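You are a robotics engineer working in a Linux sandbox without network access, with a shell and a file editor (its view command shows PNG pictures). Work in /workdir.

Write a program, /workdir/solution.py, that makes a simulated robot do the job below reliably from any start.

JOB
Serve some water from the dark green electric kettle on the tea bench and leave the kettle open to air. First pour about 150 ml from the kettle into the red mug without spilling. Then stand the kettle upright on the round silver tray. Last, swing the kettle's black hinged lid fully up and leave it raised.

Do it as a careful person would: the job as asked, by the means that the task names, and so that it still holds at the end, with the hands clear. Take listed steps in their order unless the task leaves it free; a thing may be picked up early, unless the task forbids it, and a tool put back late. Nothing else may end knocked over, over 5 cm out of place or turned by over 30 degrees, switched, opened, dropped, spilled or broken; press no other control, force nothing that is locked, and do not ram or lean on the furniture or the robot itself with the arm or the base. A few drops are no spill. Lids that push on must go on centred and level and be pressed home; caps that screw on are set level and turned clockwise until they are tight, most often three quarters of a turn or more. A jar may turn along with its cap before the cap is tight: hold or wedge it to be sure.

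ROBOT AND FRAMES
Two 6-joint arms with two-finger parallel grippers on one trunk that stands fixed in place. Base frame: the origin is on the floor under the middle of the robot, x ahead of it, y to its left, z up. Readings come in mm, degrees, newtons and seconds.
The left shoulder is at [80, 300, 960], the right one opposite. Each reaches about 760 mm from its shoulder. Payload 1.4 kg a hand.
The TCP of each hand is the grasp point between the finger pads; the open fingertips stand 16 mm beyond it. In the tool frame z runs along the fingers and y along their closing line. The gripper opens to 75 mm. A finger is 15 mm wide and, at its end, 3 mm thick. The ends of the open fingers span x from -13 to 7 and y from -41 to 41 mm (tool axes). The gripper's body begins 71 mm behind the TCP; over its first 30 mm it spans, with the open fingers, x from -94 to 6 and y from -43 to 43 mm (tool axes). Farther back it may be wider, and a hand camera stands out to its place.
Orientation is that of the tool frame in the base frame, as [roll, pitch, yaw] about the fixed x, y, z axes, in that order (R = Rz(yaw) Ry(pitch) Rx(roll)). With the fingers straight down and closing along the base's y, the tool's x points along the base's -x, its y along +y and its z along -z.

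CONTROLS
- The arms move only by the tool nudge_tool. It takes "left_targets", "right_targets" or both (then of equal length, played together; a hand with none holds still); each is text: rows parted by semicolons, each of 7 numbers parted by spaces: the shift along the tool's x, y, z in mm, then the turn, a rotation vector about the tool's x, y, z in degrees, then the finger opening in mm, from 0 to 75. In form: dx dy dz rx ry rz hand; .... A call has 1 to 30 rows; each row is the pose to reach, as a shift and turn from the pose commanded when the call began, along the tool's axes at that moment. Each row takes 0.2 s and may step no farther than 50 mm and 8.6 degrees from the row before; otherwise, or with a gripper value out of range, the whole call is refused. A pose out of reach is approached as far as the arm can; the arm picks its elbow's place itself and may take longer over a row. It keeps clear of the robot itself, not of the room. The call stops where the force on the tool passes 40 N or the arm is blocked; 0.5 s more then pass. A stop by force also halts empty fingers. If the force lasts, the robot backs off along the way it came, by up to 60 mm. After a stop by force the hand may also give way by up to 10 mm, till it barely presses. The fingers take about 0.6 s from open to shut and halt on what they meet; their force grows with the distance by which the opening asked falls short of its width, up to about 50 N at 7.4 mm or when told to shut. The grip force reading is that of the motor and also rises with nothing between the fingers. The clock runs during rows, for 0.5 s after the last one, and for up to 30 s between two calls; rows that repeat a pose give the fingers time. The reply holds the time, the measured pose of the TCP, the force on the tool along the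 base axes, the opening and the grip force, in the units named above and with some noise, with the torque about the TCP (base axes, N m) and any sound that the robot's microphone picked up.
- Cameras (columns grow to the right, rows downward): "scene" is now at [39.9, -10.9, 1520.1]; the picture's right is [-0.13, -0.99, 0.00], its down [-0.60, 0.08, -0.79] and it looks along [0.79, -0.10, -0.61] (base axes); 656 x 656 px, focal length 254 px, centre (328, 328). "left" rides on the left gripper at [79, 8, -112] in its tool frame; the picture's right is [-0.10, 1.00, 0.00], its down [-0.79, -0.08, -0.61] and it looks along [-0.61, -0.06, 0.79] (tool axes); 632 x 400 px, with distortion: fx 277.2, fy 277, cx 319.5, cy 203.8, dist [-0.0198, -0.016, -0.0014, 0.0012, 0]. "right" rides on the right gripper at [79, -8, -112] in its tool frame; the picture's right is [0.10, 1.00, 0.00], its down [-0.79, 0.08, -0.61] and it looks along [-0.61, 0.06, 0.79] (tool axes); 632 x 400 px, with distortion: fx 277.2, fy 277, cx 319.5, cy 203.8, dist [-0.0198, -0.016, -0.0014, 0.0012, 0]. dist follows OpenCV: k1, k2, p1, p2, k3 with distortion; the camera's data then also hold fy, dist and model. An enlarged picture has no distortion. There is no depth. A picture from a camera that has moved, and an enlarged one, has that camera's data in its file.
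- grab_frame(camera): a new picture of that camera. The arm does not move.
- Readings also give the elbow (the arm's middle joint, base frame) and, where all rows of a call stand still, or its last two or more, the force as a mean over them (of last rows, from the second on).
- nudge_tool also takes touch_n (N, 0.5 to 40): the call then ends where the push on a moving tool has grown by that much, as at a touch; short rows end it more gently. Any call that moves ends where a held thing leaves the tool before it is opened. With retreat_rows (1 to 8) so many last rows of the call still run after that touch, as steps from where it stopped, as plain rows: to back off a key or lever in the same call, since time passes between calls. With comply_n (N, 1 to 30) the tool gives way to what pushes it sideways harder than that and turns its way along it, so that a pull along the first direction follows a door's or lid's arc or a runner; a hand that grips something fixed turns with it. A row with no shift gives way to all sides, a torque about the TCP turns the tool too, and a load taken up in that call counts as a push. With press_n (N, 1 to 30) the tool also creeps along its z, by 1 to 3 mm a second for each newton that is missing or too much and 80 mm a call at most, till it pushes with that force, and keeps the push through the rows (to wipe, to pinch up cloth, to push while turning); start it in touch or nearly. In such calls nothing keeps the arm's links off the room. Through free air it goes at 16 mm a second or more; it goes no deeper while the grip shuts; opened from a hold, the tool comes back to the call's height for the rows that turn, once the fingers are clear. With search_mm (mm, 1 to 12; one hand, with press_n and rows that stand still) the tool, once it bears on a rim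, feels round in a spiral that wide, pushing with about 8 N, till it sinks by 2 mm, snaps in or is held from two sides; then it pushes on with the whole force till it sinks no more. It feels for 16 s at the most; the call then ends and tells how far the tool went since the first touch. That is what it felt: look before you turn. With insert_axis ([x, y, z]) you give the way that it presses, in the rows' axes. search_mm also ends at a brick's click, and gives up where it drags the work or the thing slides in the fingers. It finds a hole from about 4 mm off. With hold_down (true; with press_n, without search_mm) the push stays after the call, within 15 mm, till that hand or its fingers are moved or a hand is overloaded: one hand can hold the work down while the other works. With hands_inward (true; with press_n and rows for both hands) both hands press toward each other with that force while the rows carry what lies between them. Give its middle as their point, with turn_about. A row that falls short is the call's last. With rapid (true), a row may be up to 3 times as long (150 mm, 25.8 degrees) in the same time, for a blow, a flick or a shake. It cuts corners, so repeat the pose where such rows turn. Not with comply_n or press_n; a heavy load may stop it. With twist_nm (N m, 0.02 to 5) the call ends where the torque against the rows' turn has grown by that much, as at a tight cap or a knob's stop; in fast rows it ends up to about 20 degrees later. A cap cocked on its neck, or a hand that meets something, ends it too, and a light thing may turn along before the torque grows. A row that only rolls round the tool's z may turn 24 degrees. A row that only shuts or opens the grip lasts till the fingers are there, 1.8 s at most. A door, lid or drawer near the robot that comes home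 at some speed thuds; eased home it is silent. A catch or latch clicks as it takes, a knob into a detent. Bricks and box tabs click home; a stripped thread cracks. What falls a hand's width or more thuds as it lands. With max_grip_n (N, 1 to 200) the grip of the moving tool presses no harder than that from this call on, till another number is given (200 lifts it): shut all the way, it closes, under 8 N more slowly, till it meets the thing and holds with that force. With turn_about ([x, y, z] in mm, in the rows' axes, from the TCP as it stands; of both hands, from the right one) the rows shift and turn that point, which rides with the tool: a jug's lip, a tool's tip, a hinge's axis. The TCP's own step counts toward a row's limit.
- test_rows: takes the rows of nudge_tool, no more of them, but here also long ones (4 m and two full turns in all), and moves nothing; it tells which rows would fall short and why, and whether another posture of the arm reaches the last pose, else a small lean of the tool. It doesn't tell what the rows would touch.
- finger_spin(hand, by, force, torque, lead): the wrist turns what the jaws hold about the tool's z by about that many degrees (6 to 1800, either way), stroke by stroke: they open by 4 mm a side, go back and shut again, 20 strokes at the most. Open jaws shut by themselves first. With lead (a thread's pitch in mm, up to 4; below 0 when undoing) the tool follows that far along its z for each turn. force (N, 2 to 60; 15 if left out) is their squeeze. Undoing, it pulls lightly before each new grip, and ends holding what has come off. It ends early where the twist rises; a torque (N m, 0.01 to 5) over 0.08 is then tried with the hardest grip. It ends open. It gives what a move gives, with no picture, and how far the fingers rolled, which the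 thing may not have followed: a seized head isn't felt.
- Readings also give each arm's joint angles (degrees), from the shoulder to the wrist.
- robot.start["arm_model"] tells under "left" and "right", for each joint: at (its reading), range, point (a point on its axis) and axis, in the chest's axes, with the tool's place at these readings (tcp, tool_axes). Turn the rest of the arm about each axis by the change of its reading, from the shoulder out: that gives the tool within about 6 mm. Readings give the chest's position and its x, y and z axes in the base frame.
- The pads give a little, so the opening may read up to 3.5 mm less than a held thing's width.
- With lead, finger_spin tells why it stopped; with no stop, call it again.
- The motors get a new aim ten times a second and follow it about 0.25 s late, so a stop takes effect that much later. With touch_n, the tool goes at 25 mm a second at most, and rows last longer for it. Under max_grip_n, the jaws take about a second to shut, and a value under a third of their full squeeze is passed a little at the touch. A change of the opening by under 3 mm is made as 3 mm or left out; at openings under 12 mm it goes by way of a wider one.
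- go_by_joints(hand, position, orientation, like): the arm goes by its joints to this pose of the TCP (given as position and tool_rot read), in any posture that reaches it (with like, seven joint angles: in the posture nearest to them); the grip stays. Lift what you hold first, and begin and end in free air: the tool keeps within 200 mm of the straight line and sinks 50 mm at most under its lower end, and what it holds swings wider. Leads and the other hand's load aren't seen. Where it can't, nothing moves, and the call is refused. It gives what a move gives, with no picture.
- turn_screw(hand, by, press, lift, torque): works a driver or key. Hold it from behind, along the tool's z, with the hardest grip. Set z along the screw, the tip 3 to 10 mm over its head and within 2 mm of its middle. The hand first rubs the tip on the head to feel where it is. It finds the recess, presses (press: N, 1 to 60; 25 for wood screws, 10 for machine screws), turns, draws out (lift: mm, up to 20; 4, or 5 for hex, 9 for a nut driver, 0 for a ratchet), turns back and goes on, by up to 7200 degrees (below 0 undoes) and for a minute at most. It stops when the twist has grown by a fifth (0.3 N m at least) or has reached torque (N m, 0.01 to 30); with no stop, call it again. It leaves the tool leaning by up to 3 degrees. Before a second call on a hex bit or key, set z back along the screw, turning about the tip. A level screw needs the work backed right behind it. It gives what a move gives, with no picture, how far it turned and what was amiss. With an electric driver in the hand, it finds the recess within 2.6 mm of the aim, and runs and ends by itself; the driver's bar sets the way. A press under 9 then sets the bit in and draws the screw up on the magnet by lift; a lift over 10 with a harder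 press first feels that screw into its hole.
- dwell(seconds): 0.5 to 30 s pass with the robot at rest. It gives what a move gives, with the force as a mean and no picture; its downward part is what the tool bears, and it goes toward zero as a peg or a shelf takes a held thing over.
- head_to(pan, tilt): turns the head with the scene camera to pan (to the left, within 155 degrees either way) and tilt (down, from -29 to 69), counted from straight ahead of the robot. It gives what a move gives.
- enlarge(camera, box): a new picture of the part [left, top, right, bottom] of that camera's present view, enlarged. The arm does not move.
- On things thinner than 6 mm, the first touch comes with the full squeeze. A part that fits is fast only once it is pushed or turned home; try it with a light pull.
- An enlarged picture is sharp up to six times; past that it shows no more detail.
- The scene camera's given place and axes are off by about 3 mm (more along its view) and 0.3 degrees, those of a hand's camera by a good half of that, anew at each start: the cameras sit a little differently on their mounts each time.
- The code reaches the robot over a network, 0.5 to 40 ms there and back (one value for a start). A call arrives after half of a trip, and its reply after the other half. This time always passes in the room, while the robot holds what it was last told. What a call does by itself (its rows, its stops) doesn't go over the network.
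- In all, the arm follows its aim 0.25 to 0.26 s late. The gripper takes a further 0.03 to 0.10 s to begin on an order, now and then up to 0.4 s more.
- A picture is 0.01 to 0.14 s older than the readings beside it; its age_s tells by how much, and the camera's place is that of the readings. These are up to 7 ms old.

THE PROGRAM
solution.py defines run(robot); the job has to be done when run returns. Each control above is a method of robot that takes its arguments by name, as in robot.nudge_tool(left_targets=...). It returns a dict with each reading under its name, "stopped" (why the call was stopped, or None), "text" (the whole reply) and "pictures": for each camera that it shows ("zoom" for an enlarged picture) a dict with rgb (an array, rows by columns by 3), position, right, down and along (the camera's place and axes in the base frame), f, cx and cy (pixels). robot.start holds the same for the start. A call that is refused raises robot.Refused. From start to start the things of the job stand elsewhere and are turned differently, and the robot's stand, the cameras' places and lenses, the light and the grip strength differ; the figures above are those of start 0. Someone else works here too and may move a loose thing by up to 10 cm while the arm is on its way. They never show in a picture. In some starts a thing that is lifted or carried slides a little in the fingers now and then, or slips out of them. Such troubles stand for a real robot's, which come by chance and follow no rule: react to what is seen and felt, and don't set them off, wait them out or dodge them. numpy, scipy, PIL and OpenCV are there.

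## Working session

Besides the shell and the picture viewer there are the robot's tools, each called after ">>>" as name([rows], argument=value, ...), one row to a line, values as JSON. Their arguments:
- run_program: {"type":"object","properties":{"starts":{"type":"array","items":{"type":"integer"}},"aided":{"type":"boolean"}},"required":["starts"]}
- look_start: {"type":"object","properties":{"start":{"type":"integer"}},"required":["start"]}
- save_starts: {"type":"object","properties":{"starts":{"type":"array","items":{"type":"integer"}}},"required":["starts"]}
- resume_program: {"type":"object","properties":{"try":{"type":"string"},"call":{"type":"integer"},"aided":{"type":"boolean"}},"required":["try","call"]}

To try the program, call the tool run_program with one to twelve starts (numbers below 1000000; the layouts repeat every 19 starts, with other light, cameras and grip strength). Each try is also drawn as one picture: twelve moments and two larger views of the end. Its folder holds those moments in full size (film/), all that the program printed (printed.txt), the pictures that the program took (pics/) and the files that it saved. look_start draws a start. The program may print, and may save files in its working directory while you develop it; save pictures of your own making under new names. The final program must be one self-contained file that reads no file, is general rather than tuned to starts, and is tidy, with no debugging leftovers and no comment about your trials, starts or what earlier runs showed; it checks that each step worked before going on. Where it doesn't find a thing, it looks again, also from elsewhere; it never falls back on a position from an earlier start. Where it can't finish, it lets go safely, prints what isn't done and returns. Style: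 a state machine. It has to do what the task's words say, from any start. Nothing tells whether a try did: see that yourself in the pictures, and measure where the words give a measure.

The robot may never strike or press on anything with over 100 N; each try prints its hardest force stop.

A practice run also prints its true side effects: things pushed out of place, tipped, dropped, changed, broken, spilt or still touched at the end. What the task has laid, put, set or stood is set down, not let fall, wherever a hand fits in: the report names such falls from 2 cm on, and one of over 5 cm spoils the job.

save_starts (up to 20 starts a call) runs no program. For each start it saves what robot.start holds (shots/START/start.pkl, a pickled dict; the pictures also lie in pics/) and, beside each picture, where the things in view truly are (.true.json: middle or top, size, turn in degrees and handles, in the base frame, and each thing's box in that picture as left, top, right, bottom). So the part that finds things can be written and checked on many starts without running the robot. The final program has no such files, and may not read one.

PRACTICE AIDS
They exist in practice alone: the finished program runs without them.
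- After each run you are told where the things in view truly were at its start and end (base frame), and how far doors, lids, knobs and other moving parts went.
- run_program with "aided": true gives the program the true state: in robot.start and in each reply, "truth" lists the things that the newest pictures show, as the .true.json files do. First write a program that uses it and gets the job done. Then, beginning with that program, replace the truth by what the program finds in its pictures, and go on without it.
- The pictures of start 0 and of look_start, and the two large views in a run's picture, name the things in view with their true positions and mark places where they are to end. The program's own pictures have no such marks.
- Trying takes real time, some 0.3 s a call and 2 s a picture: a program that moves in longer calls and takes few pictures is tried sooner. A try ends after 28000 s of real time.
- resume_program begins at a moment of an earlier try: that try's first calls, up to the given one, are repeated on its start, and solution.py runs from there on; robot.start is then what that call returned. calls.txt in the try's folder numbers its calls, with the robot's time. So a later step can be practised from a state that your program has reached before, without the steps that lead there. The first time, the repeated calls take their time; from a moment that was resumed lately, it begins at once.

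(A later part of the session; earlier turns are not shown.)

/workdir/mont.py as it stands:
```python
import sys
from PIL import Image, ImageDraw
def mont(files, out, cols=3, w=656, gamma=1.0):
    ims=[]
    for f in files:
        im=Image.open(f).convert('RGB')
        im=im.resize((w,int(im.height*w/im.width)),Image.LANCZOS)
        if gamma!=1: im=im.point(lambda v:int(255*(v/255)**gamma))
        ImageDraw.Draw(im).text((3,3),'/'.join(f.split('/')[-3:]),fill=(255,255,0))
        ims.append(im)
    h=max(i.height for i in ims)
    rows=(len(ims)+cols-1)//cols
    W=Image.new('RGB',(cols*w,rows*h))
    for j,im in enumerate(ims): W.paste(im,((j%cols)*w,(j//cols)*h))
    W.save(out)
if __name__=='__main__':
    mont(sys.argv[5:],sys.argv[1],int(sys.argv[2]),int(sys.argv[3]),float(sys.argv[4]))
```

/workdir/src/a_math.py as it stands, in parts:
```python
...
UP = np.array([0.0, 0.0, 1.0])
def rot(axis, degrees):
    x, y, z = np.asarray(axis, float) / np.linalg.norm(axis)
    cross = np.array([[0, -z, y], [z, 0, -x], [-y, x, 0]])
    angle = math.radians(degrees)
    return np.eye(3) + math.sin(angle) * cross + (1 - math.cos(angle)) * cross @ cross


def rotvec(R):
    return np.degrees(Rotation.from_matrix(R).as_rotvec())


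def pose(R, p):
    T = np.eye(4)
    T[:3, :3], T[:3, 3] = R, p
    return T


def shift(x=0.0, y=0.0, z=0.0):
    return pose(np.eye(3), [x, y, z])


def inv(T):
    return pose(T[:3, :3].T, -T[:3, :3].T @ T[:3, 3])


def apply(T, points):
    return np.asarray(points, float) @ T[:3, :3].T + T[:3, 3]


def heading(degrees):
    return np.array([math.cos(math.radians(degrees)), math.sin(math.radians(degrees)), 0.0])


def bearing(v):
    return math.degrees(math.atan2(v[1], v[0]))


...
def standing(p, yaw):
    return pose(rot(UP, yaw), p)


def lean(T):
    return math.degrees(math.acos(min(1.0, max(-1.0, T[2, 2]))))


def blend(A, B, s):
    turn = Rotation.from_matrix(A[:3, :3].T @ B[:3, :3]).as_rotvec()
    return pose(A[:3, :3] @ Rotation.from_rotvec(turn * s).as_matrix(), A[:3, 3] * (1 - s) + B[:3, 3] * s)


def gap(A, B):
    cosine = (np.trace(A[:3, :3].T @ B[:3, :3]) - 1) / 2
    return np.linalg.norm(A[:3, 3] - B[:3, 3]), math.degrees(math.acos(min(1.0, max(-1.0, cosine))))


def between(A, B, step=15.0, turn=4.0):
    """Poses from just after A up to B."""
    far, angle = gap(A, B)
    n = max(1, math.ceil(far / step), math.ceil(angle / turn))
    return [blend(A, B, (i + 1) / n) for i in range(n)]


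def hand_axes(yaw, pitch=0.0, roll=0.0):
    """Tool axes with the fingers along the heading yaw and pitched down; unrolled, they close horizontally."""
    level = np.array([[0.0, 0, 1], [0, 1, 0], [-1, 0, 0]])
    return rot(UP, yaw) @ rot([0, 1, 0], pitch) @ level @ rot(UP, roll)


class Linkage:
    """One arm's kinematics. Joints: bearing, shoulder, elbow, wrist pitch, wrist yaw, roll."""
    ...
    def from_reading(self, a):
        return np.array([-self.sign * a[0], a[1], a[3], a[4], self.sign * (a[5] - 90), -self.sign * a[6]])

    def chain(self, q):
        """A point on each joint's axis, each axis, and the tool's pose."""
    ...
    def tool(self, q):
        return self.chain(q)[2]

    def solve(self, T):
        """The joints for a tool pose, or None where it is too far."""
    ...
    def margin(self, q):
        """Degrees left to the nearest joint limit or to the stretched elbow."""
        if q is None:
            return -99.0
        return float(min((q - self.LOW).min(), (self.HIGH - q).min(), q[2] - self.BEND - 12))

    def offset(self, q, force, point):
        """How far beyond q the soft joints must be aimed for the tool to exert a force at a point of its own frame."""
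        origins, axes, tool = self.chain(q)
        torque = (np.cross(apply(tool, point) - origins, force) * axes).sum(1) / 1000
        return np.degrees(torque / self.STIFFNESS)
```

>>> resume_program(try="runs/005_start1", call=39, aided=true)

```text
start 1: the program ran to its end; ended at 54 s after 8 calls; force stops 0; side effects: kettle was dropped, not set down; picture: runs/013_start1/film.png
truly, at the start (base frame, mm): kettle middle [550.0, 149.0, 1018.0], turned -90.0 degrees; mug middle [531.0, -308.0, 969.0], turned 104.0 degrees; serving tray top [550.0, -60.0, 922.0], turned 0.0 degrees; kettle lid middle [551.0, 177.0, 1119.0], turned to -0.0 degrees (shut 0.0, open 82.0); kettle switch middle [453.0, 125.0, 942.0], turned to -0.0 degrees (shut 0.0, open 14.0); saucer middle [670.0, 280.0, 928.0], turned -115.0 degrees; spoons drawer middle [528.0, 121.0, 764.0], slid to 0.0 (shut 0.0, open 336.0); tokens drawer middle [528.0, -330.0, 764.0], slid to 0.0 (shut 0.0, open 336.0); tea glass middle [660.0, -380.0, 966.0], turned 150.0 degrees; serving tray middle [550.0, -60.0, 930.0], turned 0.0 degrees
truly, at the end (base frame, mm): kettle middle [493.0, 159.0, 1018.0], turned -44.0 degrees; mug middle [531.0, -308.0, 969.0], turned 104.0 degrees; serving tray top [550.0, -60.0, 922.0], turned 0.0 degrees; kettle lid middle [473.0, 179.0, 1119.0], turned to -0.0 degrees (shut 0.0, open 82.0); tea glass middle [660.0, -380.0, 966.0], turned 150.0 degrees; kettle switch middle [443.0, 73.0, 942.0], turned to 0.0 degrees (shut 0.0, open 14.0)
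truly, parts that move: kettle lid turns from 0 (shut) to 82 (open) degrees: -0 at the start, -0 to -0 on the way, -0 at the end; kettle switch turns from 0 (shut) to 14 (open) degrees: -0 at the start, -0 to -0 on the way, 0 at the end; spoons drawer slides from 0 (shut) to 336 (open) mm: 0 at the start, 0 to 0 on the way, 0 at the end; tokens drawer slides from 0 (shut) to 336 (open) mm: 0 at the start, 0 to 0 on the way, 0 at the end
   odd: {'stopped': 'stopped in row 5 (left hand): the held thing left the tool; the commanded pose is now the measured one', 'heard': 'thud', 'stopped in row 5 (left hand)': 'the held thing left the tool; the commanded pose is now the measured one'}
ready left t=45.0 pos [ 481.6  102.2 1265.7] err [ -56.7 -118.7  -43.2] rot err [  0.1   0.7 -18.3] dq [-15.8  -8.1  18.   -8.4  -2.4  -1.1] F [-0.09, -0.3, -0.17] Tq [0.02, 0.02, 0.03] w 0.0 42.4
      kettle [472.3 179.5 920. ] up [-0.  -0.  57.3] in hand: bar [205.3 -11.   53.4] rot [0. 0. 0.]
30 lag 148.6 17.9 left t=46.6 pos [ 479.7   49.8 1286.8] err [ -70.4 -120.4  -51.3] rot err [  0.6   1.7 -17.8] dq [-15.8  -7.8  18.4  -8.4  -1.9  -1.1] F [0.0, 0.2, -1.1] Tq [0.03, 0.02, 0.04] w 0.0 42.8
      kettle [472.3 179.5 920. ] up [-0.  -0.  57.3] in hand: bar [227.1  64.   23.1] rot [-18.2   4.9   2.4]
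-26 lag 152.4 18.1 left t=50.1 pos [ 370.2  -66.1 1332.6] err [-110.9  -92.5  -48.6] rot err [  0.4   1.4 -18. ] dq [-15.5  -8.1  19.1 -10.3  -2.1  -1.5] F [-0.4, -1.0, 1.1] Tq [0.01, 0.13, 0.03] w 0.0 43.3
      kettle [472.3 179.5 920. ] up [-0.  -0.  57.3] in hand: bar [ 273.3  157.8 -179. ] rot [-74.1  21.6   2.7]
-34 lag 151.8 18.2 left t=51.1 pos [ 348.8  -73.9 1329.9] err [-115.1  -86.9  -47.5] rot err [  0.4   1.3 -18.2] dq [-15.6  -8.1  19.1 -10.7  -2.1  -1.7] F [0.0, -1.2, 1.3] Tq [0.06, 0.02, 0.08] w 0.0 43.0
      kettle [472.3 179.5 920. ] up [-0.  -0.  57.3] in hand: bar [ 273.7  153.9 -206.7] rot [-81.7  23.2   1.9]
-42 lag 149.0 18.1 left t=52.0 pos [ 328.4  -77.8 1325.1] err [-117.2  -79.6  -46.3] rot err [  0.3   1.2 -18. ] dq [-15.4  -8.1  19.1 -11.2  -2.2  -1.9] F [1.4, -1.8, 1.5] Tq [0.03, 0.05, 0.05] w 0.0 43.0
      kettle [472.3 179.5 920. ] up [-0.  -0.  57.3] in hand: bar [ 273.3  146.5 -230.3] rot [-89.1  24.4   1. ]
-49 lag 146.0 17.9 left t=52.9 pos [ 307.5  -79.7 1320.7] err [-119.1  -72.7  -42.8] rot err [ -0.2   0.6 -17.8] dq [-15.5  -8.2  19.1 -12.3  -1.9  -2.2] F [0.7, -1.1, -0.4] Tq [-0.05, -0.01, 0.05] w 0.0 42.9
      kettle [472.3 179.5 920. ] up [-0.  -0.  57.3] in hand: bar [ 273.2  134.7 -254.7] rot [-96.4  26.    0. ]
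-65 lag 141.7 18.0 left t=54.2 pos [ 264.8  -75.5 1303.8] err [-122.5  -59.2  -39.5] rot err [ -0.3   0.2 -18. ] dq [-15.5  -8.3  19.1 -14.   -2.1  -3.3] F [-0.3, -0.9, -0.4] Tq [-0.02, 0.04, 0.05] w 0.0 42.4
      kettle [472.3 179.5 920. ] up [-0.  -0.  57.3] in hand: bar [ 268.2  110.6 -295.1] rot [-111.9   27.    -1.9]
```

```bash
cd /workdir && cat > src/b_arm.py <<'E'

# ---------------------------------------------------------------- arms

class Trouble(Exception):
    """A step did not go as planned."""


class Arm:
    """Moves one soft arm, aiming past the goal by what its load and its friction take away."""

    FREE, GENTLE, LOADED, CREEP = (40.0, 7.5), (14.0, 4.0), (14.0, 3.0), (5.0, 1.5)     # mm and degrees a row

    def __init__(self, robot, side):
        self.robot, self.side, self.links = robot, side, Linkage(side)
        self.read(robot.start)
        self.command = self.pose.copy()
        self.goal = self.pose.copy()
        self.grip = 75.0
        self.trim = np.zeros(6)
        self.weight, self.centre = 0.0, np.zeros(3)

    def read(self, reply):
        key = self.side + "_"
        self.pose = pose(Rotation.from_euler("xyz", reply[key + "tool_rot"], degrees=True).as_matrix(), reply[key + "position"])
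        self.joints = self.links.from_reading(reply[key + "joint angles"])
        self.width = reply[key + "grip_width"]
        self.reply = reply

    def aim(self, T, weight=None):
        """The command that brings the tool to T."""
        q = self.links.solve(T)
        if self.links.margin(q) < 0:
            raise Trouble("a pose is out of the %s arm's reach" % self.side)
        q = q + self.trim + self.links.offset(q, UP * (self.weight if weight is None else weight), self.centre)
        return self.links.tool(np.clip(q, Linkage.LOW, Linkage.HIGH))

    def send(self, commands, pace, grip=None, **options):
        """Runs through the commands at the pace, easing in and out in each call."""
        if grip is not None:
            self.grip = grip
        commands = [self.command] + list(commands)
        steps = [max(far / pace[0], angle / pace[1]) for far, angle in map(gap, commands[:-1], commands[1:])]
        marks = np.concatenate([[0.0], np.cumsum(np.maximum(steps, 1e-6))])
        calls = math.ceil(marks[-1] / 27)
        for call in range(calls):
            length = marks[-1] / calls
            n = math.ceil(length) + (3 if length > 1.5 else 0)
            speed = np.minimum(np.minimum(np.arange(1, n + 1), np.arange(n, 0, -1)), 4.0)
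            rows = []
            for at in length * (call + np.cumsum(speed) / speed.sum()):
                i = min(max(int(np.searchsorted(marks, at)), 1), len(marks) - 1)
                rows.append(blend(commands[i - 1], commands[i], min(1.0, (at - marks[i - 1]) / (marks[i] - marks[i - 1]))))
            self.nudge(rows, **options)

    def nudge(self, rows, **options):
        back = inv(self.command)
        text = "; ".join(" ".join("%.3f" % v for v in (*D[:3, 3], *rotvec(D[:3, :3]), self.grip))
                         for D in (back @ T for T in rows))
        reply = self.robot.nudge_tool(**{self.side + "_targets": text}, **options)
        self.read(reply)
        self.command = rows[-1]
        if reply["stopped"]:
            self.command, self.goal = self.pose.copy(), self.pose.copy()
            self.trim[:] = 0
            raise Trouble(reply["stopped"])

    def follow(self, poses, pace, grip=None):
        self.send([self.aim(T) for T in poses], pace, grip)
        self.goal = poses[-1]

    def line(self, T, pace, grip=None):
        self.follow(between(self.goal, T), pace, grip)

    def swing(self, q, pace, grip=None):
        start = self.links.solve(self.goal)
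        n = int(np.abs(q - start).max() / 3) + 1
        self.follow([self.links.tool(start + (q - start) * (i + 1) / n) for i in range(n)], pace, grip)

    def settle(self, within=2.0, tries=3):
        """Trims the aim till the readings agree with the goal."""
        for _ in range(tries):
            far, angle = gap(self.pose, self.goal)
            if far < within and angle < within / 2:
                return
            self.trim += 0.8 * np.clip(self.links.solve(self.goal) - self.joints, -4, 4)
            self.follow([self.goal], self.GENTLE)

    def fingers(self, opening, **options):
        self.grip = opening
        self.nudge([self.command] * 4, **options)

    def bear(self, weight, T=None):
        """Takes up or gives off a load while the tool goes to T."""
        T = self.goal if T is None else T
        self.send([self.aim(blend(self.goal, T, s), self.weight + (weight - self.weight) * s)
                   for s in np.linspace(0.1, 1, 10)], self.GENTLE)
        self.weight, self.goal = weight, T

E
cat > src/x_truth.py <<'E'

import pickle
np.set_printoptions(precision=1, suppress=True, linewidth=200)
MODEL = {"kettle c": (29, 0, 98), "kettle h": (122.6, 0, 113), "kettle lid c": (1, 0.5, 199), "kettle lid h": (-15, 0, 222),
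         "kettle lid p": (59.3, 0, 199), "ax": (59.3, 100, 199), "kettle switch c": (53, -96.7, 22), "kettle switch h": (56, -101, 26), "kettle switch p": (34.2, -63, 22)}

def thing(r, name):
    return [x for x in r["truth"] if x["name"] == name and "centre" in x][0]

def true_kettle(r):
    p = {}
    for x in r["truth"]:
        if x["name"].startswith("kettle"):
            p[x["name"] + " c"] = x["centre"]
            p[x["name"] + " h"] = x["handles"][0]
            if "pivot" in x:
                p[x["name"] + " p"] = x["pivot"]
            if x["name"] == "kettle lid":
                p["ax"] = np.array(x["pivot"]) + 100 * np.array(x["axis"])
                if abs(x["now"]) > 1:
                    del p["kettle lid c"], p["kettle lid h"]
    A = np.array([MODEL[k] for k in p], float)
    B = np.array([p[k] for k in p], float)
    R = Rotation.align_vectors(B - B.mean(0), A - A.mean(0))[0].as_matrix()
    return pose(R, B.mean(0) - R @ A.mean(0))

def true_mug(r):
    m = thing(r, "mug")
    return standing(np.array(m["centre"]) - 19.5 * heading(m["yaw"]) - 49 * UP, m["yaw"])

def show(arm, tag=""):
    r, s = arm.reply, arm.side
    out = "%s t=%.1f pos %s err %s dq %s lag %.0f w %.1f" % (tag, r["clock"], arm.pose[:3, 3], arm.pose[:3, 3] - arm.goal[:3, 3], arm.joints - arm.links.solve(arm.goal), gap(arm.pose, arm.command)[0], arm.width)
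    if r.get("heard"):
        out += " heard " + str(r["heard"])
    print(out)

def inhand(arm, G, tag=""):
    K = true_kettle(arm.reply)
    D = inv(arm.pose) @ K @ G
    print("%s t=%.1f K %s lean %.1f | in hand %s rot %s w %.1f lag %.0f err %s" % (tag, arm.reply["clock"], K[:3, 3], lean(K), D[:3, 3], rotvec(D[:3, :3]), arm.width, gap(arm.pose, arm.command)[0], arm.pose[:3, 3] - arm.goal[:3, 3]))
    return K

def ready(arm, b=0):
    if arm.goal[2, 3] < 1000:
        arm.line(shift(z=1025 - arm.goal[2, 3]) @ arm.goal, Arm.FREE)
    arm.swing(np.array([b, -55, 135, 20, 0, 0.0]), Arm.FREE)

def zoom(robot, c, p, R, camera="scene"):
    d = np.array(p) - c["position"]
    z = d @ c["along"]
    u, v, h = c["cx"] + c["f"] * (d @ c["right"]) / z, c["cy"] + c["f"] * (d @ c["down"]) / z, R * c["f"] / z
    H, W = c["rgb"].shape[:2]
    return robot.enlarge(camera=camera, box=[max(0, int(u - h)), max(0, int(v - h)), min(W, int(u + h)), min(H, int(v + h))])

def save(arms, **more):
    pickle.dump(({a.side: {k: v for k, v in vars(a).items() if k in ("command", "goal", "grip", "trim", "weight", "centre")} for a in arms}, more), open("state_%d.pkl" % round(max(a.reply["clock"] for a in arms)), "wb"))

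E
sed -i 's/FREE, GENTLE, LOADED, CREEP = (40.0, 7.5)/FREE, GENTLE, LOADED, CREEP = (42.0, 7.5)/' src/b_arm.py
cat > dev/e6.py <<'E'
def run(robot):
    L, R = Arm(robot, "left"), Arm(robot, "right")
    ready(L, 10); ready(R, -30)
    r = robot.head_to(pan=0, tilt=45)
    r = robot.grab_frame(camera="scene"); cam = r["pictures"]["scene"]
    K = true_kettle(r); K = standing([*K[:2, 3], 920], bearing(K[:, 0]))
    G = pose(hand_axes(90), [121, 0, 126]) @ shift(z=14)
    zoom(robot, cam, apply(K, [60, 0, 120]), 130)
    L.swing(np.array([-50, -55, 135, 20, 0, 0.0]), Arm.FREE, 54)
    L.swing(L.links.solve(shift(z=10) @ K @ G @ shift(z=-70)), Arm.FREE)
    L.settle(); show(L, "pre")
    L.line(K @ G, Arm.GENTLE); L.settle(); show(L, "in")
    zoom(robot, cam, apply(K, [60, 0, 120]), 130)
    robot.grab_frame(camera="left"); robot.grab_frame(camera="scene")
    L.fingers(0); inhand(L, G, "shut")
    L.centre = apply(inv(G), [10, 0, 70])
    L.bear(10.5, shift(z=15) @ K @ G); inhand(L, G, "bear")
    zoom(robot, cam, apply(K, [60, 0, 120]), 130); robot.grab_frame(camera="scene")
    for i in range(16):
        p = [(470, 200, 960), (560, 200, 990), (470, 130, 990), (550, 178, 950)][i % 4]
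        L.line(standing(p, -80 + 10 * (i % 2)) @ G, Arm.LOADED); inhand(L, G, "move")
    L.line(shift(z=5) @ K @ G, Arm.LOADED)
    L.bear(0, K @ G); inhand(L, G, "down")
E
cat src/a_math.py src/b_arm.py src/x_truth.py dev/e6.py > solution.py
```

```text
(no output)
```

>>> run_program(starts=[1], aided=true)

```text
start 1: the program ran to its end; ended at 72 s after 35 calls; force stops 0; side effects: kettle is still touched; picture: runs/014_start1/film.png
truly, at the start (base frame, mm): kettle middle [550.0, 149.0, 1018.0], turned -90.0 degrees; mug middle [531.0, -308.0, 969.0], turned 104.0 degrees; serving tray top [550.0, -60.0, 922.0], turned 0.0 degrees; kettle lid middle [551.0, 177.0, 1119.0], turned to -0.0 degrees (shut 0.0, open 82.0); kettle switch middle [453.0, 125.0, 942.0], turned to -0.0 degrees (shut 0.0, open 14.0); saucer middle [670.0, 280.0, 928.0], turned -115.0 degrees; spoons drawer middle [528.0, 121.0, 764.0], slid to 0.0 (shut 0.0, open 336.0); tokens drawer middle [528.0, -330.0, 764.0], slid to 0.0 (shut 0.0, open 336.0); tea glass middle [660.0, -380.0, 966.0], turned 150.0 degrees; serving tray middle [550.0, -60.0, 930.0], turned 0.0 degrees
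truly, at the end (base frame, mm): kettle middle [552.0, 150.0, 1021.0], turned -90.0 degrees; mug middle [531.0, -308.0, 969.0], turned 104.0 degrees; serving tray top [550.0, -60.0, 922.0], turned 0.0 degrees; kettle lid middle [557.0, 176.0, 1122.0], turned to -0.0 degrees (shut 0.0, open 82.0); serving tray middle [550.0, -60.0, 930.0], turned 0.0 degrees; saucer middle [670.0, 280.0, 928.0], turned -115.0 degrees; spoons drawer middle [528.0, 121.0, 764.0], slid to 0.0 (shut 0.0, open 336.0); coffee pot middle [749.0, -139.0, 972.0], turned -80.0 degrees; teaspoon middle [861.0, 140.0, 924.0], turned 10.0 degrees; coffee plate dial middle [823.0, 300.0, 962.0], turned to 0.0 degrees (shut 0.0, open 160.0); coffee plunger middle [934.0, 60.0, 1138.0], slid to -0.0 (shut 0.0, open 12.0); coffee pot middle [748.0, -265.0, 978.0], turned -85.0 degrees; tea glass middle [660.0, -380.0, 966.0], turned 150.0 degrees; coffee pot middle [743.0, 388.0, 972.0], turned -65.0 degrees; sugar plunger middle [934.0, -100.0, 1138.0], slid to -0.0 (shut 0.0, open 12.0)
truly, parts that move: kettle lid turns from 0 (shut) to 82 (open) degrees: -0 at the start, -0 to -0 on the way, -0 at the end; kettle switch turns from 0 (shut) to 14 (open) degrees: -0 at the start, -0 to -0 on the way, 0 at the end; spoons drawer slides from 0 (shut) to 336 (open) mm: 0 at the start, 0 to 0 on the way, 0 at the end; tokens drawer slides from 0 (shut) to 336 (open) mm: 0 at the start, 0 to 0 on the way, 0 at the end; coffee plate dial turns from 0 (shut) to 160 (open) degrees: 0 at the start, 0 to 0 on the way, 0 at the end; coffee plunger slides from 0 (shut) to 12 (open) mm: -0 at the start, -0 to -0 on the way, -0 at the end; sugar plunger slides from 0 (shut) to 12 (open) mm: -0 at the start,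 -0 to -0 on the way, -0 at the end
.1 -0.2  0.   0. ] lag 3 w 54.1
in t=17.6 pos [ 564.2   57.5 1046.8] err [0.4 0.7 0.8] dq [ 0.   0.1 -0.  -0.3  0.2 -0. ] lag 4 w 54.1
shut t=19.1 K [550.3 176.4 920. ] lean 0.1 | in hand [-0.  -3.3 -0.1] rot [ 0.4 -0.1  1.3] w 22.8 lag 3 err [1. 2. 0.]
bear t=21.9 K [549.3 179.7 923.4] lean 2.6 | in hand [ 3.1 -3.2  0.7] rot [0.1 0.5 1.3] w 22.8 lag 94 err [  1.8   0.5 -13.4]
move t=24.1 K [469.6 205.1 952. ] lean 3.1 | in hand [3.6 1.3 1.2] rot [-0.3  1.2  0.6] w 22.8 lag 64 err [ 5.4  0.  -9.8]
move t=26.8 K [553.5 203.2 986.8] lean 2.1 | in hand [ 4.3  0.4 -1. ] rot [0.1 1.5 0.5] w 22.8 lag 66 err [-1.4  1.6 -2.1]
move t=29.9 K [468.9 131.4 979.3] lean 3.3 | in hand [4.6 0.4 0.9] rot [-0.4  1.6  0.4] w 22.8 lag 62 err [  6.4  -2.  -11.3]
move t=32.8 K [540.8 181.6 947.2] lean 2.6 | in hand [ 4.7  0.8 -1.1] rot [-0.1  1.7  0.2] w 22.8 lag 61 err [-1.7  2.3 -1.7]
move t=35.4 K [467.8 205.  953. ] lean 3.2 | in hand [3.9 1.1 1.5] rot [-0.4  1.4  0.5] w 22.8 lag 62 err [ 5.   0.8 -8.4]
move t=38.2 K [552.2 203.5 987.8] lean 2.5 | in hand [ 4.8  0.5 -1. ] rot [-0.2  1.6  0.6] w 22.8 lag 65 err [-1.1  1.9 -1.2]
move t=41.3 K [467.8 132.4 980.3] lean 3.2 | in hand [4.9 0.5 0.3] rot [-0.4  1.8  0.3] w 22.8 lag 60 err [ 5.4 -0.4 -9.2]
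move t=44.2 K [538.9 179.6 945.2] lean 5.3 | in hand [ 6.1  0.3 -1.2] rot [ 1.5  4.6 -0. ] w 23.1 lag 62 err [-1.1  1.5 -3. ]
move t=46.8 K [464.3 203.7 951.1] lean 5.8 | in hand [5.2 0.7 0.9] rot [1.1 4.4 0.1] w 23.1 lag 63 err [ 5.5  1.  -9.2]
move t=49.5 K [549.8 200.9 984.9] lean 5.1 | in hand [ 5.7  0.5 -0.8] rot [ 1.6  4.6 -0.3] w 23.1 lag 66 err [-0.7  1.4 -2.7]
move t=52.6 K [465.9 131.1 977.1] lean 5.9 | in hand [ 6.5 -0.5  0.2] rot [ 1.5  4.5 -0.2] w 23.1 lag 63 err [  5.9  -0.8 -11.7]
move t=55.5 K [538.4 179.8 944.2] lean 5.4 | in hand [ 6.2  0.  -1.1] rot [ 1.6  4.5 -0.2] w 23.1 lag 63 err [-1.5  2.2 -3.6]
move t=58.1 K [464.8 203.3 950.1] lean 5.6 | in hand [5.  0.6 0.7] rot [ 1.2  4.4 -0.2] w 23.1 lag 63 err [ 5.9  1.6 -9.5]
move t=61.0 K [550.  201.  985.1] lean 5.2 | in hand [ 6.1 -0.2 -1.4] rot [ 1.6  4.5 -0.2] w 23.1 lag 66 err [-1.1  1.2 -2.6]
move t=64.1 K [465.3 130.2 976.5] lean 6.0 | in hand [ 6.4 -0.3  0.3] rot [ 1.4  4.7 -0.3] w 23.1 lag 63 err [  5.9  -1.5 -12.2]
move t=67.1 K [538.  179.7 945.4] lean 5.6 | in hand [ 6.4  0.5 -0.6] rot [ 1.5  4.8 -0.1] w 23.1 lag 62 err [-1.7  1.6 -2.5]
down t=72.1 K [546.5 180.5 924. ] lean 3.1 | in hand [ 1.9 -2.9 -0.5] rot [1.1 3.7 1. ] w 22.8 lag 6 err [4.2 3.7 3. ]
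```

```bash
cd /workdir && ls runs/014_start1/pics/*.png && python3 mont.py /tmp/m.png 3 520 0.6 $(ls runs/014_start1/pics/*zoom*.png)
```

```text
runs/014_start1/pics/000_left.png
runs/014_start1/pics/000_right.png
runs/014_start1/pics/000_scene.png
runs/014_start1/pics/005_scene.png
runs/014_start1/pics/006_zoom.png
runs/014_start1/pics/013_zoom.png
runs/014_start1/pics/014_left.png
runs/014_start1/pics/015_scene.png
runs/014_start1/pics/018_zoom.png
runs/014_start1/pics/019_scene.png
```

View /tmp/m.png

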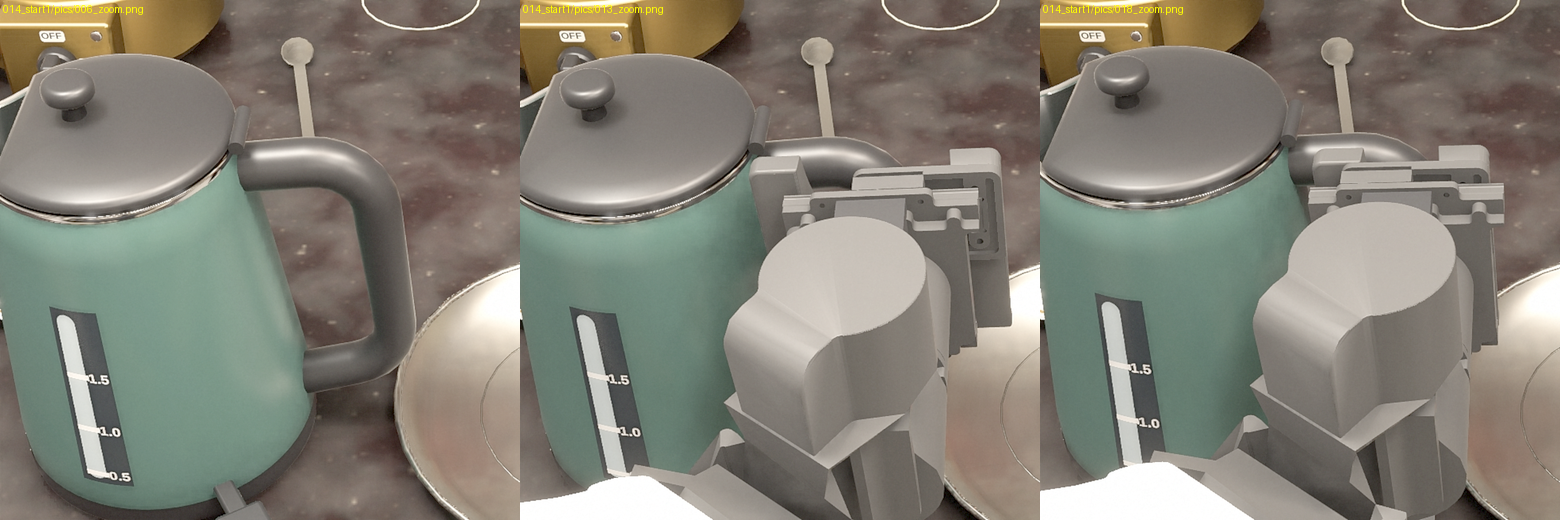

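```bash
cd /workdir && cat > dev/e7.py <<'E'
SPOUT = np.array([-82.0, 0, 195])
HAND = np.array([[-3, 30, 5, 16], [-3, -30, 5, 16], [-22, 32, -28, 28], [-22, -32, -28, 28], [-44, 0, -75, 62], [-44, 0, -125, 48], [-70, 0, -166, 45], [-44, 0, -175, 40],
                 [95, 0, -127, 22], [45, 0, -110, 20.0]])
KETTLE = np.array([[0, 0, 45, 85], [0, 0, 110, 75], [0, 0, 170, 70], [-15, 0, 215, 20], [-70, 0, 185, 18], [112, 0, 60, 22], [120, 0, 112, 22], [108, 0, 170, 24], [56, -101, 26, 20.0]])
def balls(T, B):
    return np.column_stack([apply(T, B[:, :3]), B[:, 3]])
def arm_balls(links, q):
    o, _, T = links.chain(q)
    return np.vstack([balls(T, HAND), [[*(o[2] * (1 - s) + o[3] * s), 40] for s in (0, .25, .5, .75, 1)]])
def room(A, B):
    return (np.linalg.norm(A[:, None, :3] - B[None, :, :3], axis=2) - A[:, None, 3] - B[None, :, 3]).min()
def view(arm, target, obstacles, elev=60, far=260):
    s = -arm.links.sign
    C = pose(np.array([[0.10 * s, 1.0, 0], [-0.79, 0.08 * s, -0.61], [-0.61, 0.06 * s, 0.79]]).T, [79, -8 * s, -112])
    C[:3, :3] = Rotation.from_matrix(C[:3, :3]).as_matrix()
    best = None
    for az in range(0, 360, 20):
        sight = -(heading(az) * math.cos(math.radians(elev)) + UP * math.sin(math.radians(elev)))
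        eye = target - far * sight
        line = np.array([[*(target - d * sight), 25] for d in (90, 130, 170)])
        R0 = np.column_stack([np.cross(sight, UP) / np.linalg.norm(np.cross(sight, UP)), np.zeros(3), sight]); R0[:, 1] = np.cross(sight, R0[:, 0])
        for u in (-28, 0, 28):
            for spin in range(0, 360, 20):
                T = pose(R0 @ rot(UP, spin) @ rot([0, 1, 0], u) @ rot([1, 0, 0], -16), eye) @ inv(C)
                q = arm.links.solve(T)
                m = arm.links.margin(q)
                if m < 5: continue
                score = min(m, 15) + min(room(arm_balls(arm.links, q), obstacles), 60) + min(room(line, obstacles), 20) - abs(u) / 10
                if best is None or score > best[0]: best = score, q, az, u
    print("view", best)
    return best[1]
def pour(m, yaw, t):
    R = rot(UP, yaw) @ rot([0, 1, 0], -t)
    z = 920 + max(128, 195 * math.cos(math.radians(t)) + 32)
    tip = np.array([*(m + 12 * heading(yaw))[:2], z])
    return pose(R, tip - R @ SPOUT)
def run(robot):
    L, R = Arm(robot, "left"), Arm(robot, "right")
    ready(L, 10); ready(R, -30)
    robot.head_to(pan=0, tilt=45)
    r = robot.grab_frame(camera="scene"); cam = r["pictures"]["scene"]
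    M = true_mug(r); m = M[:3, 3]
    Gm = inv(M) @ pose(hand_axes(-3, 40), m + 36 * heading(-93) + 84 * UP)
    R.swing(R.links.solve(shift(z=50) @ M @ Gm), Arm.FREE, 40); R.settle()
    R.line(M @ Gm, Arm.GENTLE); R.settle(); R.fingers(0); show(R, "mug shut")
    zoom(robot, cam, m + 80 * UP, 90); robot.grab_frame(camera="right")
    print(true_mug(robot.grab_frame(camera="scene"))[:3, 3])
    R.centre = apply(inv(Gm), [0, 0, 45])
    R.bear(3, shift(z=30) @ M @ Gm); show(R, "mug up"); print(thing(R.reply, "mug"), R.reply["right_wrist_force"], R.reply["right_torque"])
    M2 = standing([535, -45, 922], bearing(M[:, 0]) + 25)
    R.line(shift(z=30) @ M2 @ Gm, Arm.GENTLE); R.settle(); show(R, "mug over"); print(thing(R.reply, "mug"))
    R.line(M2 @ Gm, Arm.GENTLE); R.bear(0, shift(z=-2) @ M2 @ Gm); print(thing(R.reply, "mug"))
    R.fingers(40); R.line(shift(z=70) @ R.goal, Arm.GENTLE); print(thing(R.reply, "mug"))
    m = true_mug(R.reply)[:3, 3]
    K = true_kettle(r); K = standing([*K[:2, 3], 920], bearing(K[:, 0]))
    G = pose(hand_axes(90), [121, 0, 126]) @ shift(z=14)
    yaw = 165
    obst = np.vstack([balls(pour(m, yaw, t), KETTLE) for t in (20, 50, 80)] + [arm_balls(L.links, L.links.solve(pour(m, yaw, t) @ G)) for t in (20, 50, 80)] + [[[*(m + 60 * UP), 60]]])
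    R.swing(view(R, m + 80 * UP, obst), Arm.FREE, 75); R.settle()
    hand = robot.grab_frame(camera="right")["pictures"]["right"]; robot.grab_frame(camera="scene")
    L.swing(np.array([-50, -55, 135, 20, 0, 0.0]), Arm.FREE, 54)
    L.swing(L.links.solve(shift(z=10) @ K @ G @ shift(z=-70)), Arm.FREE)
    L.settle()
    L.line(K @ G, Arm.GENTLE); L.settle()
    L.fingers(0); inhand(L, G, "shut")
    L.centre = apply(inv(G), [10, 0, 70])
    L.bear(6.5); inhand(L, G, "bear")
    k = K[:3, 3] + [-10, 0, 0]
    for y0, y1 in ((270, 235), (235, 200), (200, 188)):
        L.follow([standing(k, y) @ G for y in np.linspace(y0, y1, 10)], Arm.LOADED); inhand(L, G, "turn"); print(bearing(true_kettle(L.reply)[:, 0]))
    L.bear(10.5, shift(z=20) @ L.goal); inhand(L, G, "lift")
    L.line(shift(z=70) @ L.goal, Arm.LOADED); inhand(L, G, "lift")
    L.line(pour(m, yaw, 0) @ G, Arm.LOADED); L.settle(); K = inhand(L, G, "at mug")
    G = inv(K) @ L.pose
    last = 0
    for t in (20, 35, 45, 50):
        s = math.sin(math.radians(t))
        L.centre = apply(inv(G), [10 - 20 * s, 0, 70 + 10 * s])
        L.follow([pour(m, yaw, a) @ G for a in np.linspace(last, t, 8)], Arm.LOADED); L.settle(3, 2); last = t
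        K = inhand(L, G, "tilt %d" % t); print("   spout", apply(K, SPOUT) - m, L.reply["heard"] if "heard" in L.reply else "")
        zoom(robot, hand, m + 90 * UP, 90, "right"); robot.grab_frame(camera="scene")
    robot.grab_frame(camera="right"); zoom(robot, cam, m + 150 * UP, 200)
    save([L, R], m=m, G=G, yaw=yaw, hand=hand, cam=cam)
E
cat src/a_math.py src/b_arm.py src/x_truth.py dev/e7.py > solution.py
```

```text
(no output)
```

>>> run_program(starts=[1], aided=true)

```text
start 1: the program crashed; ended at 68 s after 37 calls; force stops 0; side effects: mug was pushed out of place; kettle is still touched; picture: runs/015_start1/film.png
truly, at the start (base frame, mm): kettle middle [550.0, 149.0, 1018.0], turned -90.0 degrees; mug middle [531.0, -308.0, 969.0], turned 104.0 degrees; serving tray top [550.0, -60.0, 922.0], turned 0.0 degrees; kettle lid middle [551.0, 177.0, 1119.0], turned to -0.0 degrees (shut 0.0, open 82.0); kettle switch middle [453.0, 125.0, 942.0], turned to -0.0 degrees (shut 0.0, open 14.0); saucer middle [670.0, 280.0, 928.0], turned -115.0 degrees; spoons drawer middle [528.0, 121.0, 764.0], slid to 0.0 (shut 0.0, open 336.0); tokens drawer middle [528.0, -330.0, 764.0], slid to 0.0 (shut 0.0, open 336.0); tea glass middle [660.0, -380.0, 966.0], turned 150.0 degrees; serving tray middle [550.0, -60.0, 930.0], turned 0.0 degrees
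truly, at the end (base frame, mm): kettle middle [432.0, -22.0, 1048.0], turned 163.0 degrees; mug middle [572.0, -49.0, 973.0], turned 95.0 degrees; serving tray top [552.0, -50.0, 922.0], turned 2.0 degrees; kettle lid middle [448.0, -47.0, 1149.0], turned to -0.0 degrees (shut 0.0, open 82.0); kettle switch middle [444.0, 89.0, 991.0], turned to -0.0 degrees (shut 0.0, open 14.0); serving tray middle [552.0, -50.0, 930.0], turned 2.0 degrees; coffee pot middle [749.0, -139.0, 972.0], turned -80.0 degrees; coffee pot middle [748.0, -265.0, 978.0], turned -85.0 degrees; tea glass middle [660.0, -380.0, 966.0], turned 150.0 degrees; sugar plunger middle [934.0, -100.0, 1138.0], slid to -0.0 (shut 0.0, open 12.0); tea plunger middle [934.0, -260.0, 1138.0], slid to -0.0 (shut 0.0, open 12.0); steel jug middle [793.0, -406.0, 980.0], turned -160.0 degrees; coffee plunger middle [934.0, 60.0, 1138.0], slid to -0.0 (shut 0.0, open 12.0); spoons drawer middle [528.0, 121.0, 764.0], slid to 0.0 (shut 0.0, open 336.0); tokens drawer middle [528.0, -330.0, 764.0], slid to 0.0 (shut 0.0, open 336.0); teaspoon middle [861.0, 140.0, 924.0], turned 10.0 degrees
truly, parts that move: kettle lid turns from 0 (shut) to 82 (open) degrees: -0 at the start, -0 to -0 on the way, -0 at the end; kettle switch turns from 0 (shut) to 14 (open) degrees: -0 at the start, -0 to -0 on the way, -0 at the end; spoons drawer slides from 0 (shut) to 336 (open) mm: 0 at the start, 0 to 0 on the way, 0 at the end; tokens drawer slides from 0 (shut) to 336 (open) mm: 0 at the start, 0 to 0 on the way, 0 at the end; mill crank turns from 0 (shut) to 360 (open) degrees: -0 at the start, -0 to -0 on the way, -0 at the end; tea plunger slides from 0 (shut) to 12 (open) mm: -0 at the start, -0 to -0 on the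 way, -0 at the end; sugar plunger slides from 0 (shut) to 12 (open) mm: -0 at the start, -0 to -0 on the way, -0 at the end; coffee plunger slides from 0 (shut) to 12 (open) mm: -0 at the start, -0 to -0 on the way, -0 at the end
 -1.8] dq [-0.   0.1  0.3 -0.2  0.1 -0.3] lag 25 w 5.1
{'name': 'mug', 'centre': [532.0, -30.0, 983.0], 'size': [117.0, 78.0, 98.0], 'yaw': 127.0, 'tilt': 10, 'foot_top_z': [925.0, 1042.0], 'handles': [[501.0, 11.0, 987.0]]}
{'name': 'mug', 'centre': [543.0, -24.0, 978.0], 'size': [117.0, 78.0, 98.0], 'yaw': 126.0, 'tilt': 13, 'foot_top_z': [917.0, 1038.0], 'handles': [[511.0, 17.0, 980.0]]}
{'name': 'mug', 'centre': [561.0, -26.0, 973.0], 'size': [117.0, 78.0, 98.0], 'yaw': 101.0, 'tilt': 0, 'foot_top_z': [924.0, 1022.0], 'handles': [[551.0, 24.0, 980.0]]}
view (np.float64(36.5460166530366), array([  1. ,  46.6,  38.9,  50.9,  50.4, 107.8]), 260, 28)
shut t=47.8 K [550.4 176.3 920. ] lean 0.1 | in hand [-0.5 -2.6 -0.6] rot [ 0.3 -0.1  1.4] w 22.8 lag 2 err [ 1.6  0.9 -0.7]
bear t=49.7 K [550.4 176.3 920. ] lean 0.0 | in hand [ 1.1 -2.9 -0.3] rot [0.  0.1 1.2] w 22.8 lag 49 err [1.8 1.4 1. ]
turn t=53.4 K [545.1 168.  922.3] lean 2.1 | in hand [  1.  -10.2   3.5] rot [0.3 0.4 3. ] w 22.8 lag 74 err [ 6.  -3.5 -1.4]
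-125.20804625645289
turn t=57.2 K [540.4 166.1 924.9] lean 4.1 | in hand [  3.8 -12.   11.3] rot [0.2 0.7 4.7] w 22.8 lag 52 err [ 0.2 -1.1 -0.3]
-160.15165340053383
turn t=59.3 K [538.6 161.  925.2] lean 4.3 | in hand [  5.4 -12.3  13.7] rot [0.9 0.8 4.8] w 22.8 lag 37 err [-0.4 -2.   0.9]
-173.01640723166614
lift t=61.2 K [537.1 165.1 930.4] lean 3.1 | in hand [  6.9 -12.5  13.9] rot [0.5 1.5 4.4] w 22.8 lag 71 err [ 2.3  0.1 -9.1]
lift t=63.5 K [ 541.1  166.  1003.3] lean 3.9 | in hand [  6.7 -12.4  13.8] rot [0.4 1.8 4.2] w 22.8 lag 71 err [ 4.2  0.3 -8.3]
at mug t=68.0 K [469.8 -14.1 954. ] lean 11.3 | in hand [ 10.7 -12.6  14. ] rot [ 1.7 10.9  2.9] w 23.1 lag 64 err [-0.1  0.6  1.6]
Traceback (most recent call last):
  File "solution.py", line 389, in run
    L.follow([pour(m, yaw, a) @ G for a in np.linspace(last, t, 8)], Arm.LOADED); L.settle(3, 2); last = t
    ~~~~~~~~^^^^^^^^^^^^^^^^^^^^^^^^^^^^^^^^^^^^^^^^^^^^^^^^^^^^^^^^^^^^^^^^^^^^
  File "solution.py", line 222, in follow
    self.send([self.aim(T) for T in poses], pace, grip)
               ~~~~~~~~^^^
  File "solution.py", line 187, in aim
    raise Trouble("a pose is out of the %s arm's reach" % self.side)
<run_path>.Trouble: a pose is out of the left arm's reach
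```

```bash
cd /workdir && head -8 runs/015_start1/printed.txt | cut -c1-250; python3 mont.py /tmp/m.png 2 640 0.8 $(ls runs/015_start1/pics/*.png | tail -n +5 | head -6)
```

```text
mug shut t=15.5 pos [ 534.  -361.1 1003.1] err [ 0.2  1.8 -0.9] dq [ 0.  -0.   0.2 -0.2  0.5  0.1] lag 4 w 9.9
[ 530.6 -327.9  921. ]
mug up t=17.5 pos [ 533.7 -361.6 1024.4] err [-0.1  1.3 -9.6] dq [ 0.1  0.4  1.3 -1.  -0.1 -0.2] lag 28 w 7.1
{'name': 'mug', 'centre': [533.0, -310.0, 988.0], 'size': [117.0, 78.0, 98.0], 'yaw': 106.0, 'tilt': 8, 'foot_top_z': [933.0, 1043.0], 'handles': [[518.0, -261.0, 994.0]]} [-2.1, 0.2, -6.3] [-0.05, 0.01, 0.03]
mug over t=23.8 pos [ 548.4  -78.9 1034.2] err [-0.1 -0.5 -1.8] dq [-0.   0.1  0.3 -0.2  0.1 -0.3] lag 25 w 5.1
{'name': 'mug', 'centre': [532.0, -30.0, 983.0], 'size': [117.0, 78.0, 98.0], 'yaw': 127.0, 'tilt': 10, 'foot_top_z': [925.0, 1042.0], 'handles': [[501.0, 11.0, 987.0]]}
{'name': 'mug', 'centre': [543.0, -24.0, 978.0], 'size': [117.0, 78.0, 98.0], 'yaw': 126.0, 'tilt': 13, 'foot_top_z': [917.0, 1038.0], 'handles': [[511.0, 17.0, 980.0]]}
{'name': 'mug', 'centre': [561.0, -26.0, 973.0], 'size': [117.0, 78.0, 98.0], 'yaw': 101.0, 'tilt': 0, 'foot_top_z': [924.0, 1022.0], 'handles': [[551.0, 24.0, 980.0]]}
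```

View /tmp/m.png

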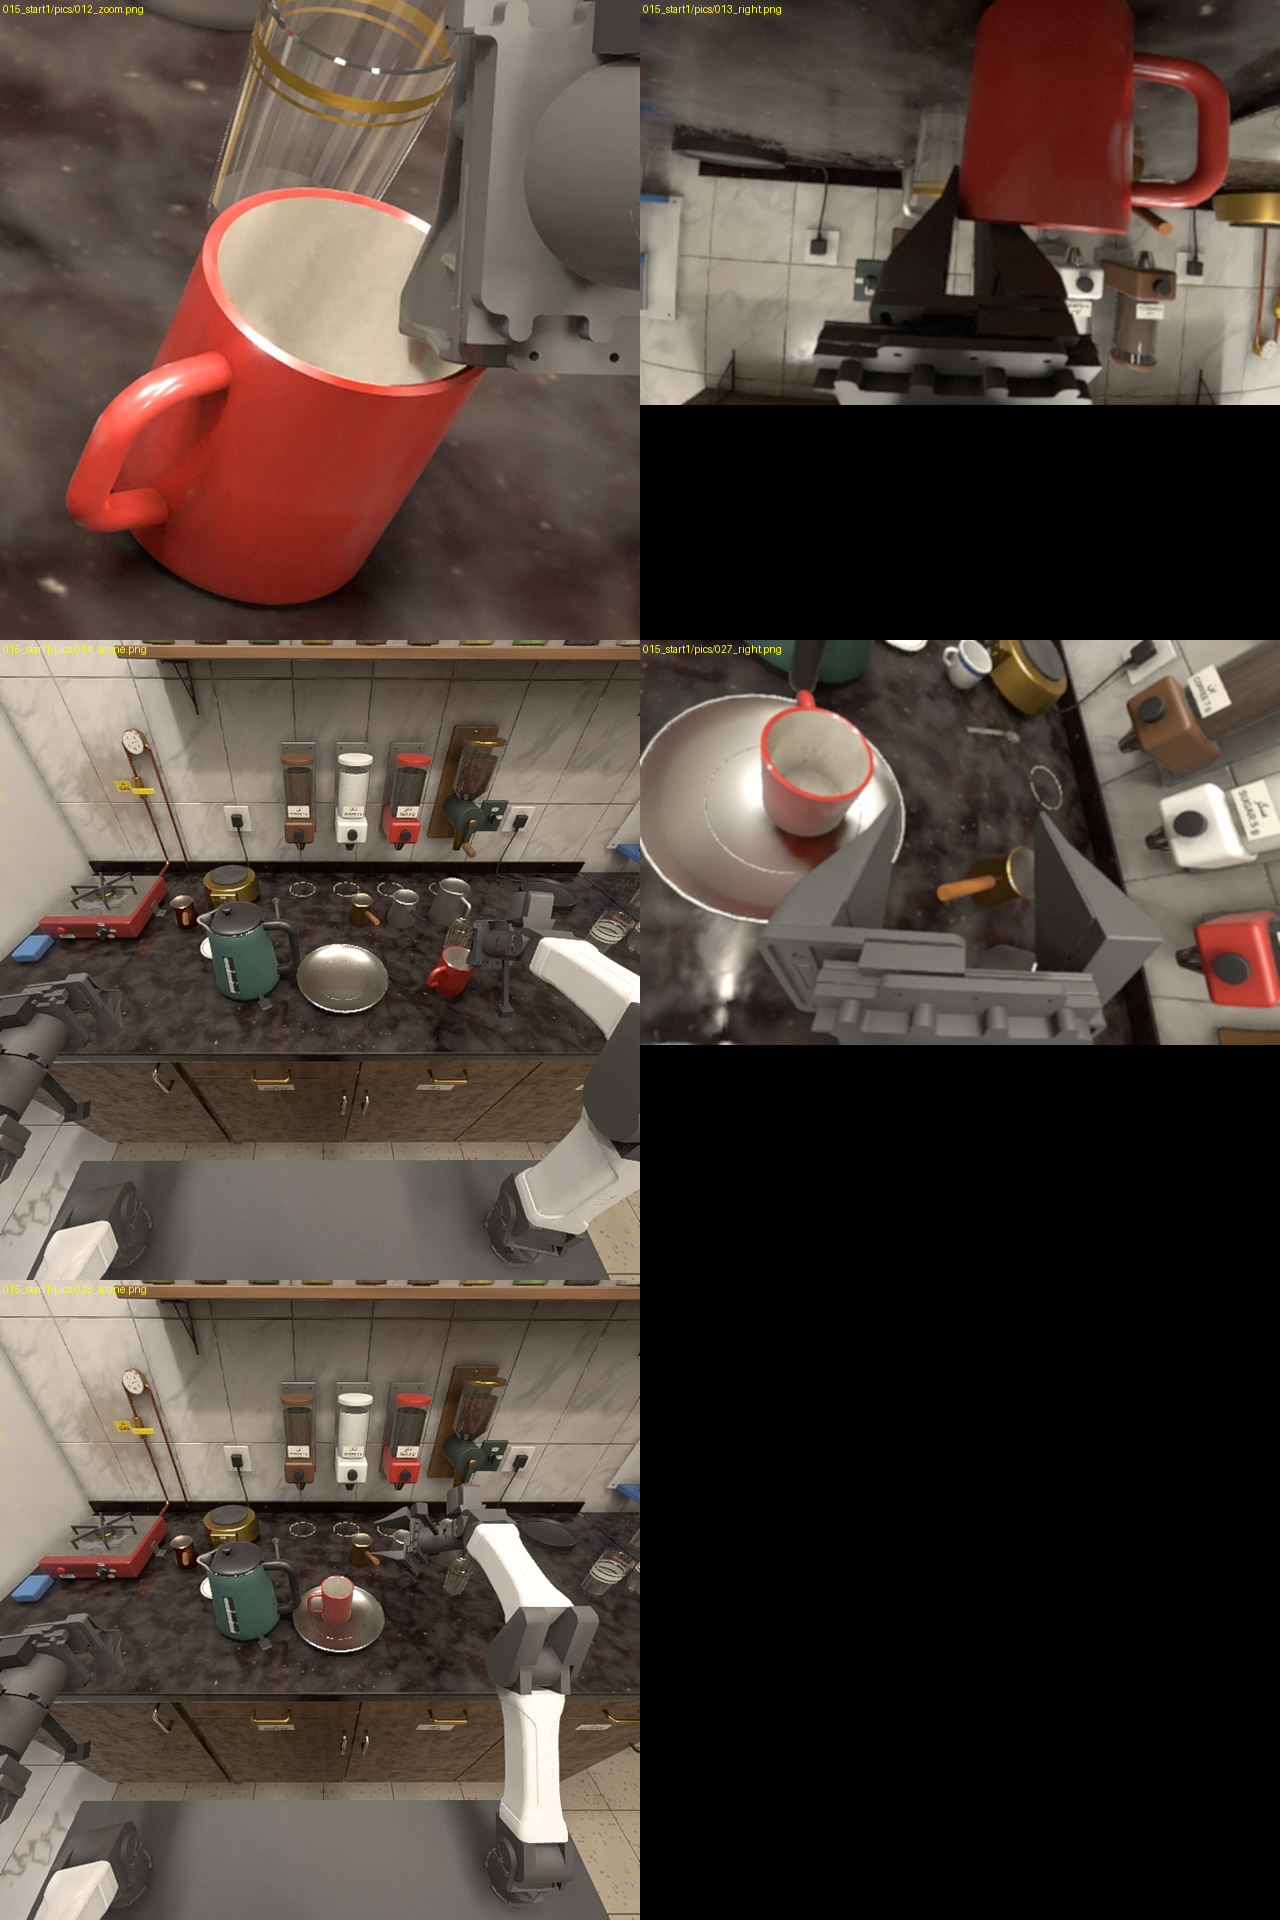

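```bash
cd /workdir && python3 - <<'E'
s=open('dev/e7.py').read()
s=s.replace('''    z = 920 + max(128, 195 * math.cos(math.radians(t)) + 32)
    tip = np.array([*(m + 12 * heading(yaw))[:2], z])''','''    z = 920 + max(130, 195 * math.cos(math.radians(t)) + np.interp(t, [0, 45], [60, 32]))
    tip = np.array([*(m + np.interp(t, [0, 50], [85, 12]) * heading(yaw))[:2], z])''')
s=s.replace('''    G = inv(K) @ L.pose
    last = 0
    for t in (20, 35, 45, 50):''','''    last = 0
    for t in (30, 45, 50):
        m2 = m + [*(L.pose @ inv(G))[:3, :3] @ SPOUT + (L.pose @ inv(G))[:3, 3] - apply(K, SPOUT)] * np.array([1, 1, 0])''')
s=s.replace("L.follow([pour(m, yaw, a) @ G for a","L.follow([pour(m2, yaw, a) @ G for a").replace("save([L, R], m=m,","save([L, R], m=m, m2=m2,").replace("yaw = 165","yaw = 168")
open('dev/e7.py','w').write(s)
E
cat src/a_math.py src/b_arm.py src/x_truth.py dev/e7.py > solution.py
```

```text
(no output)
```

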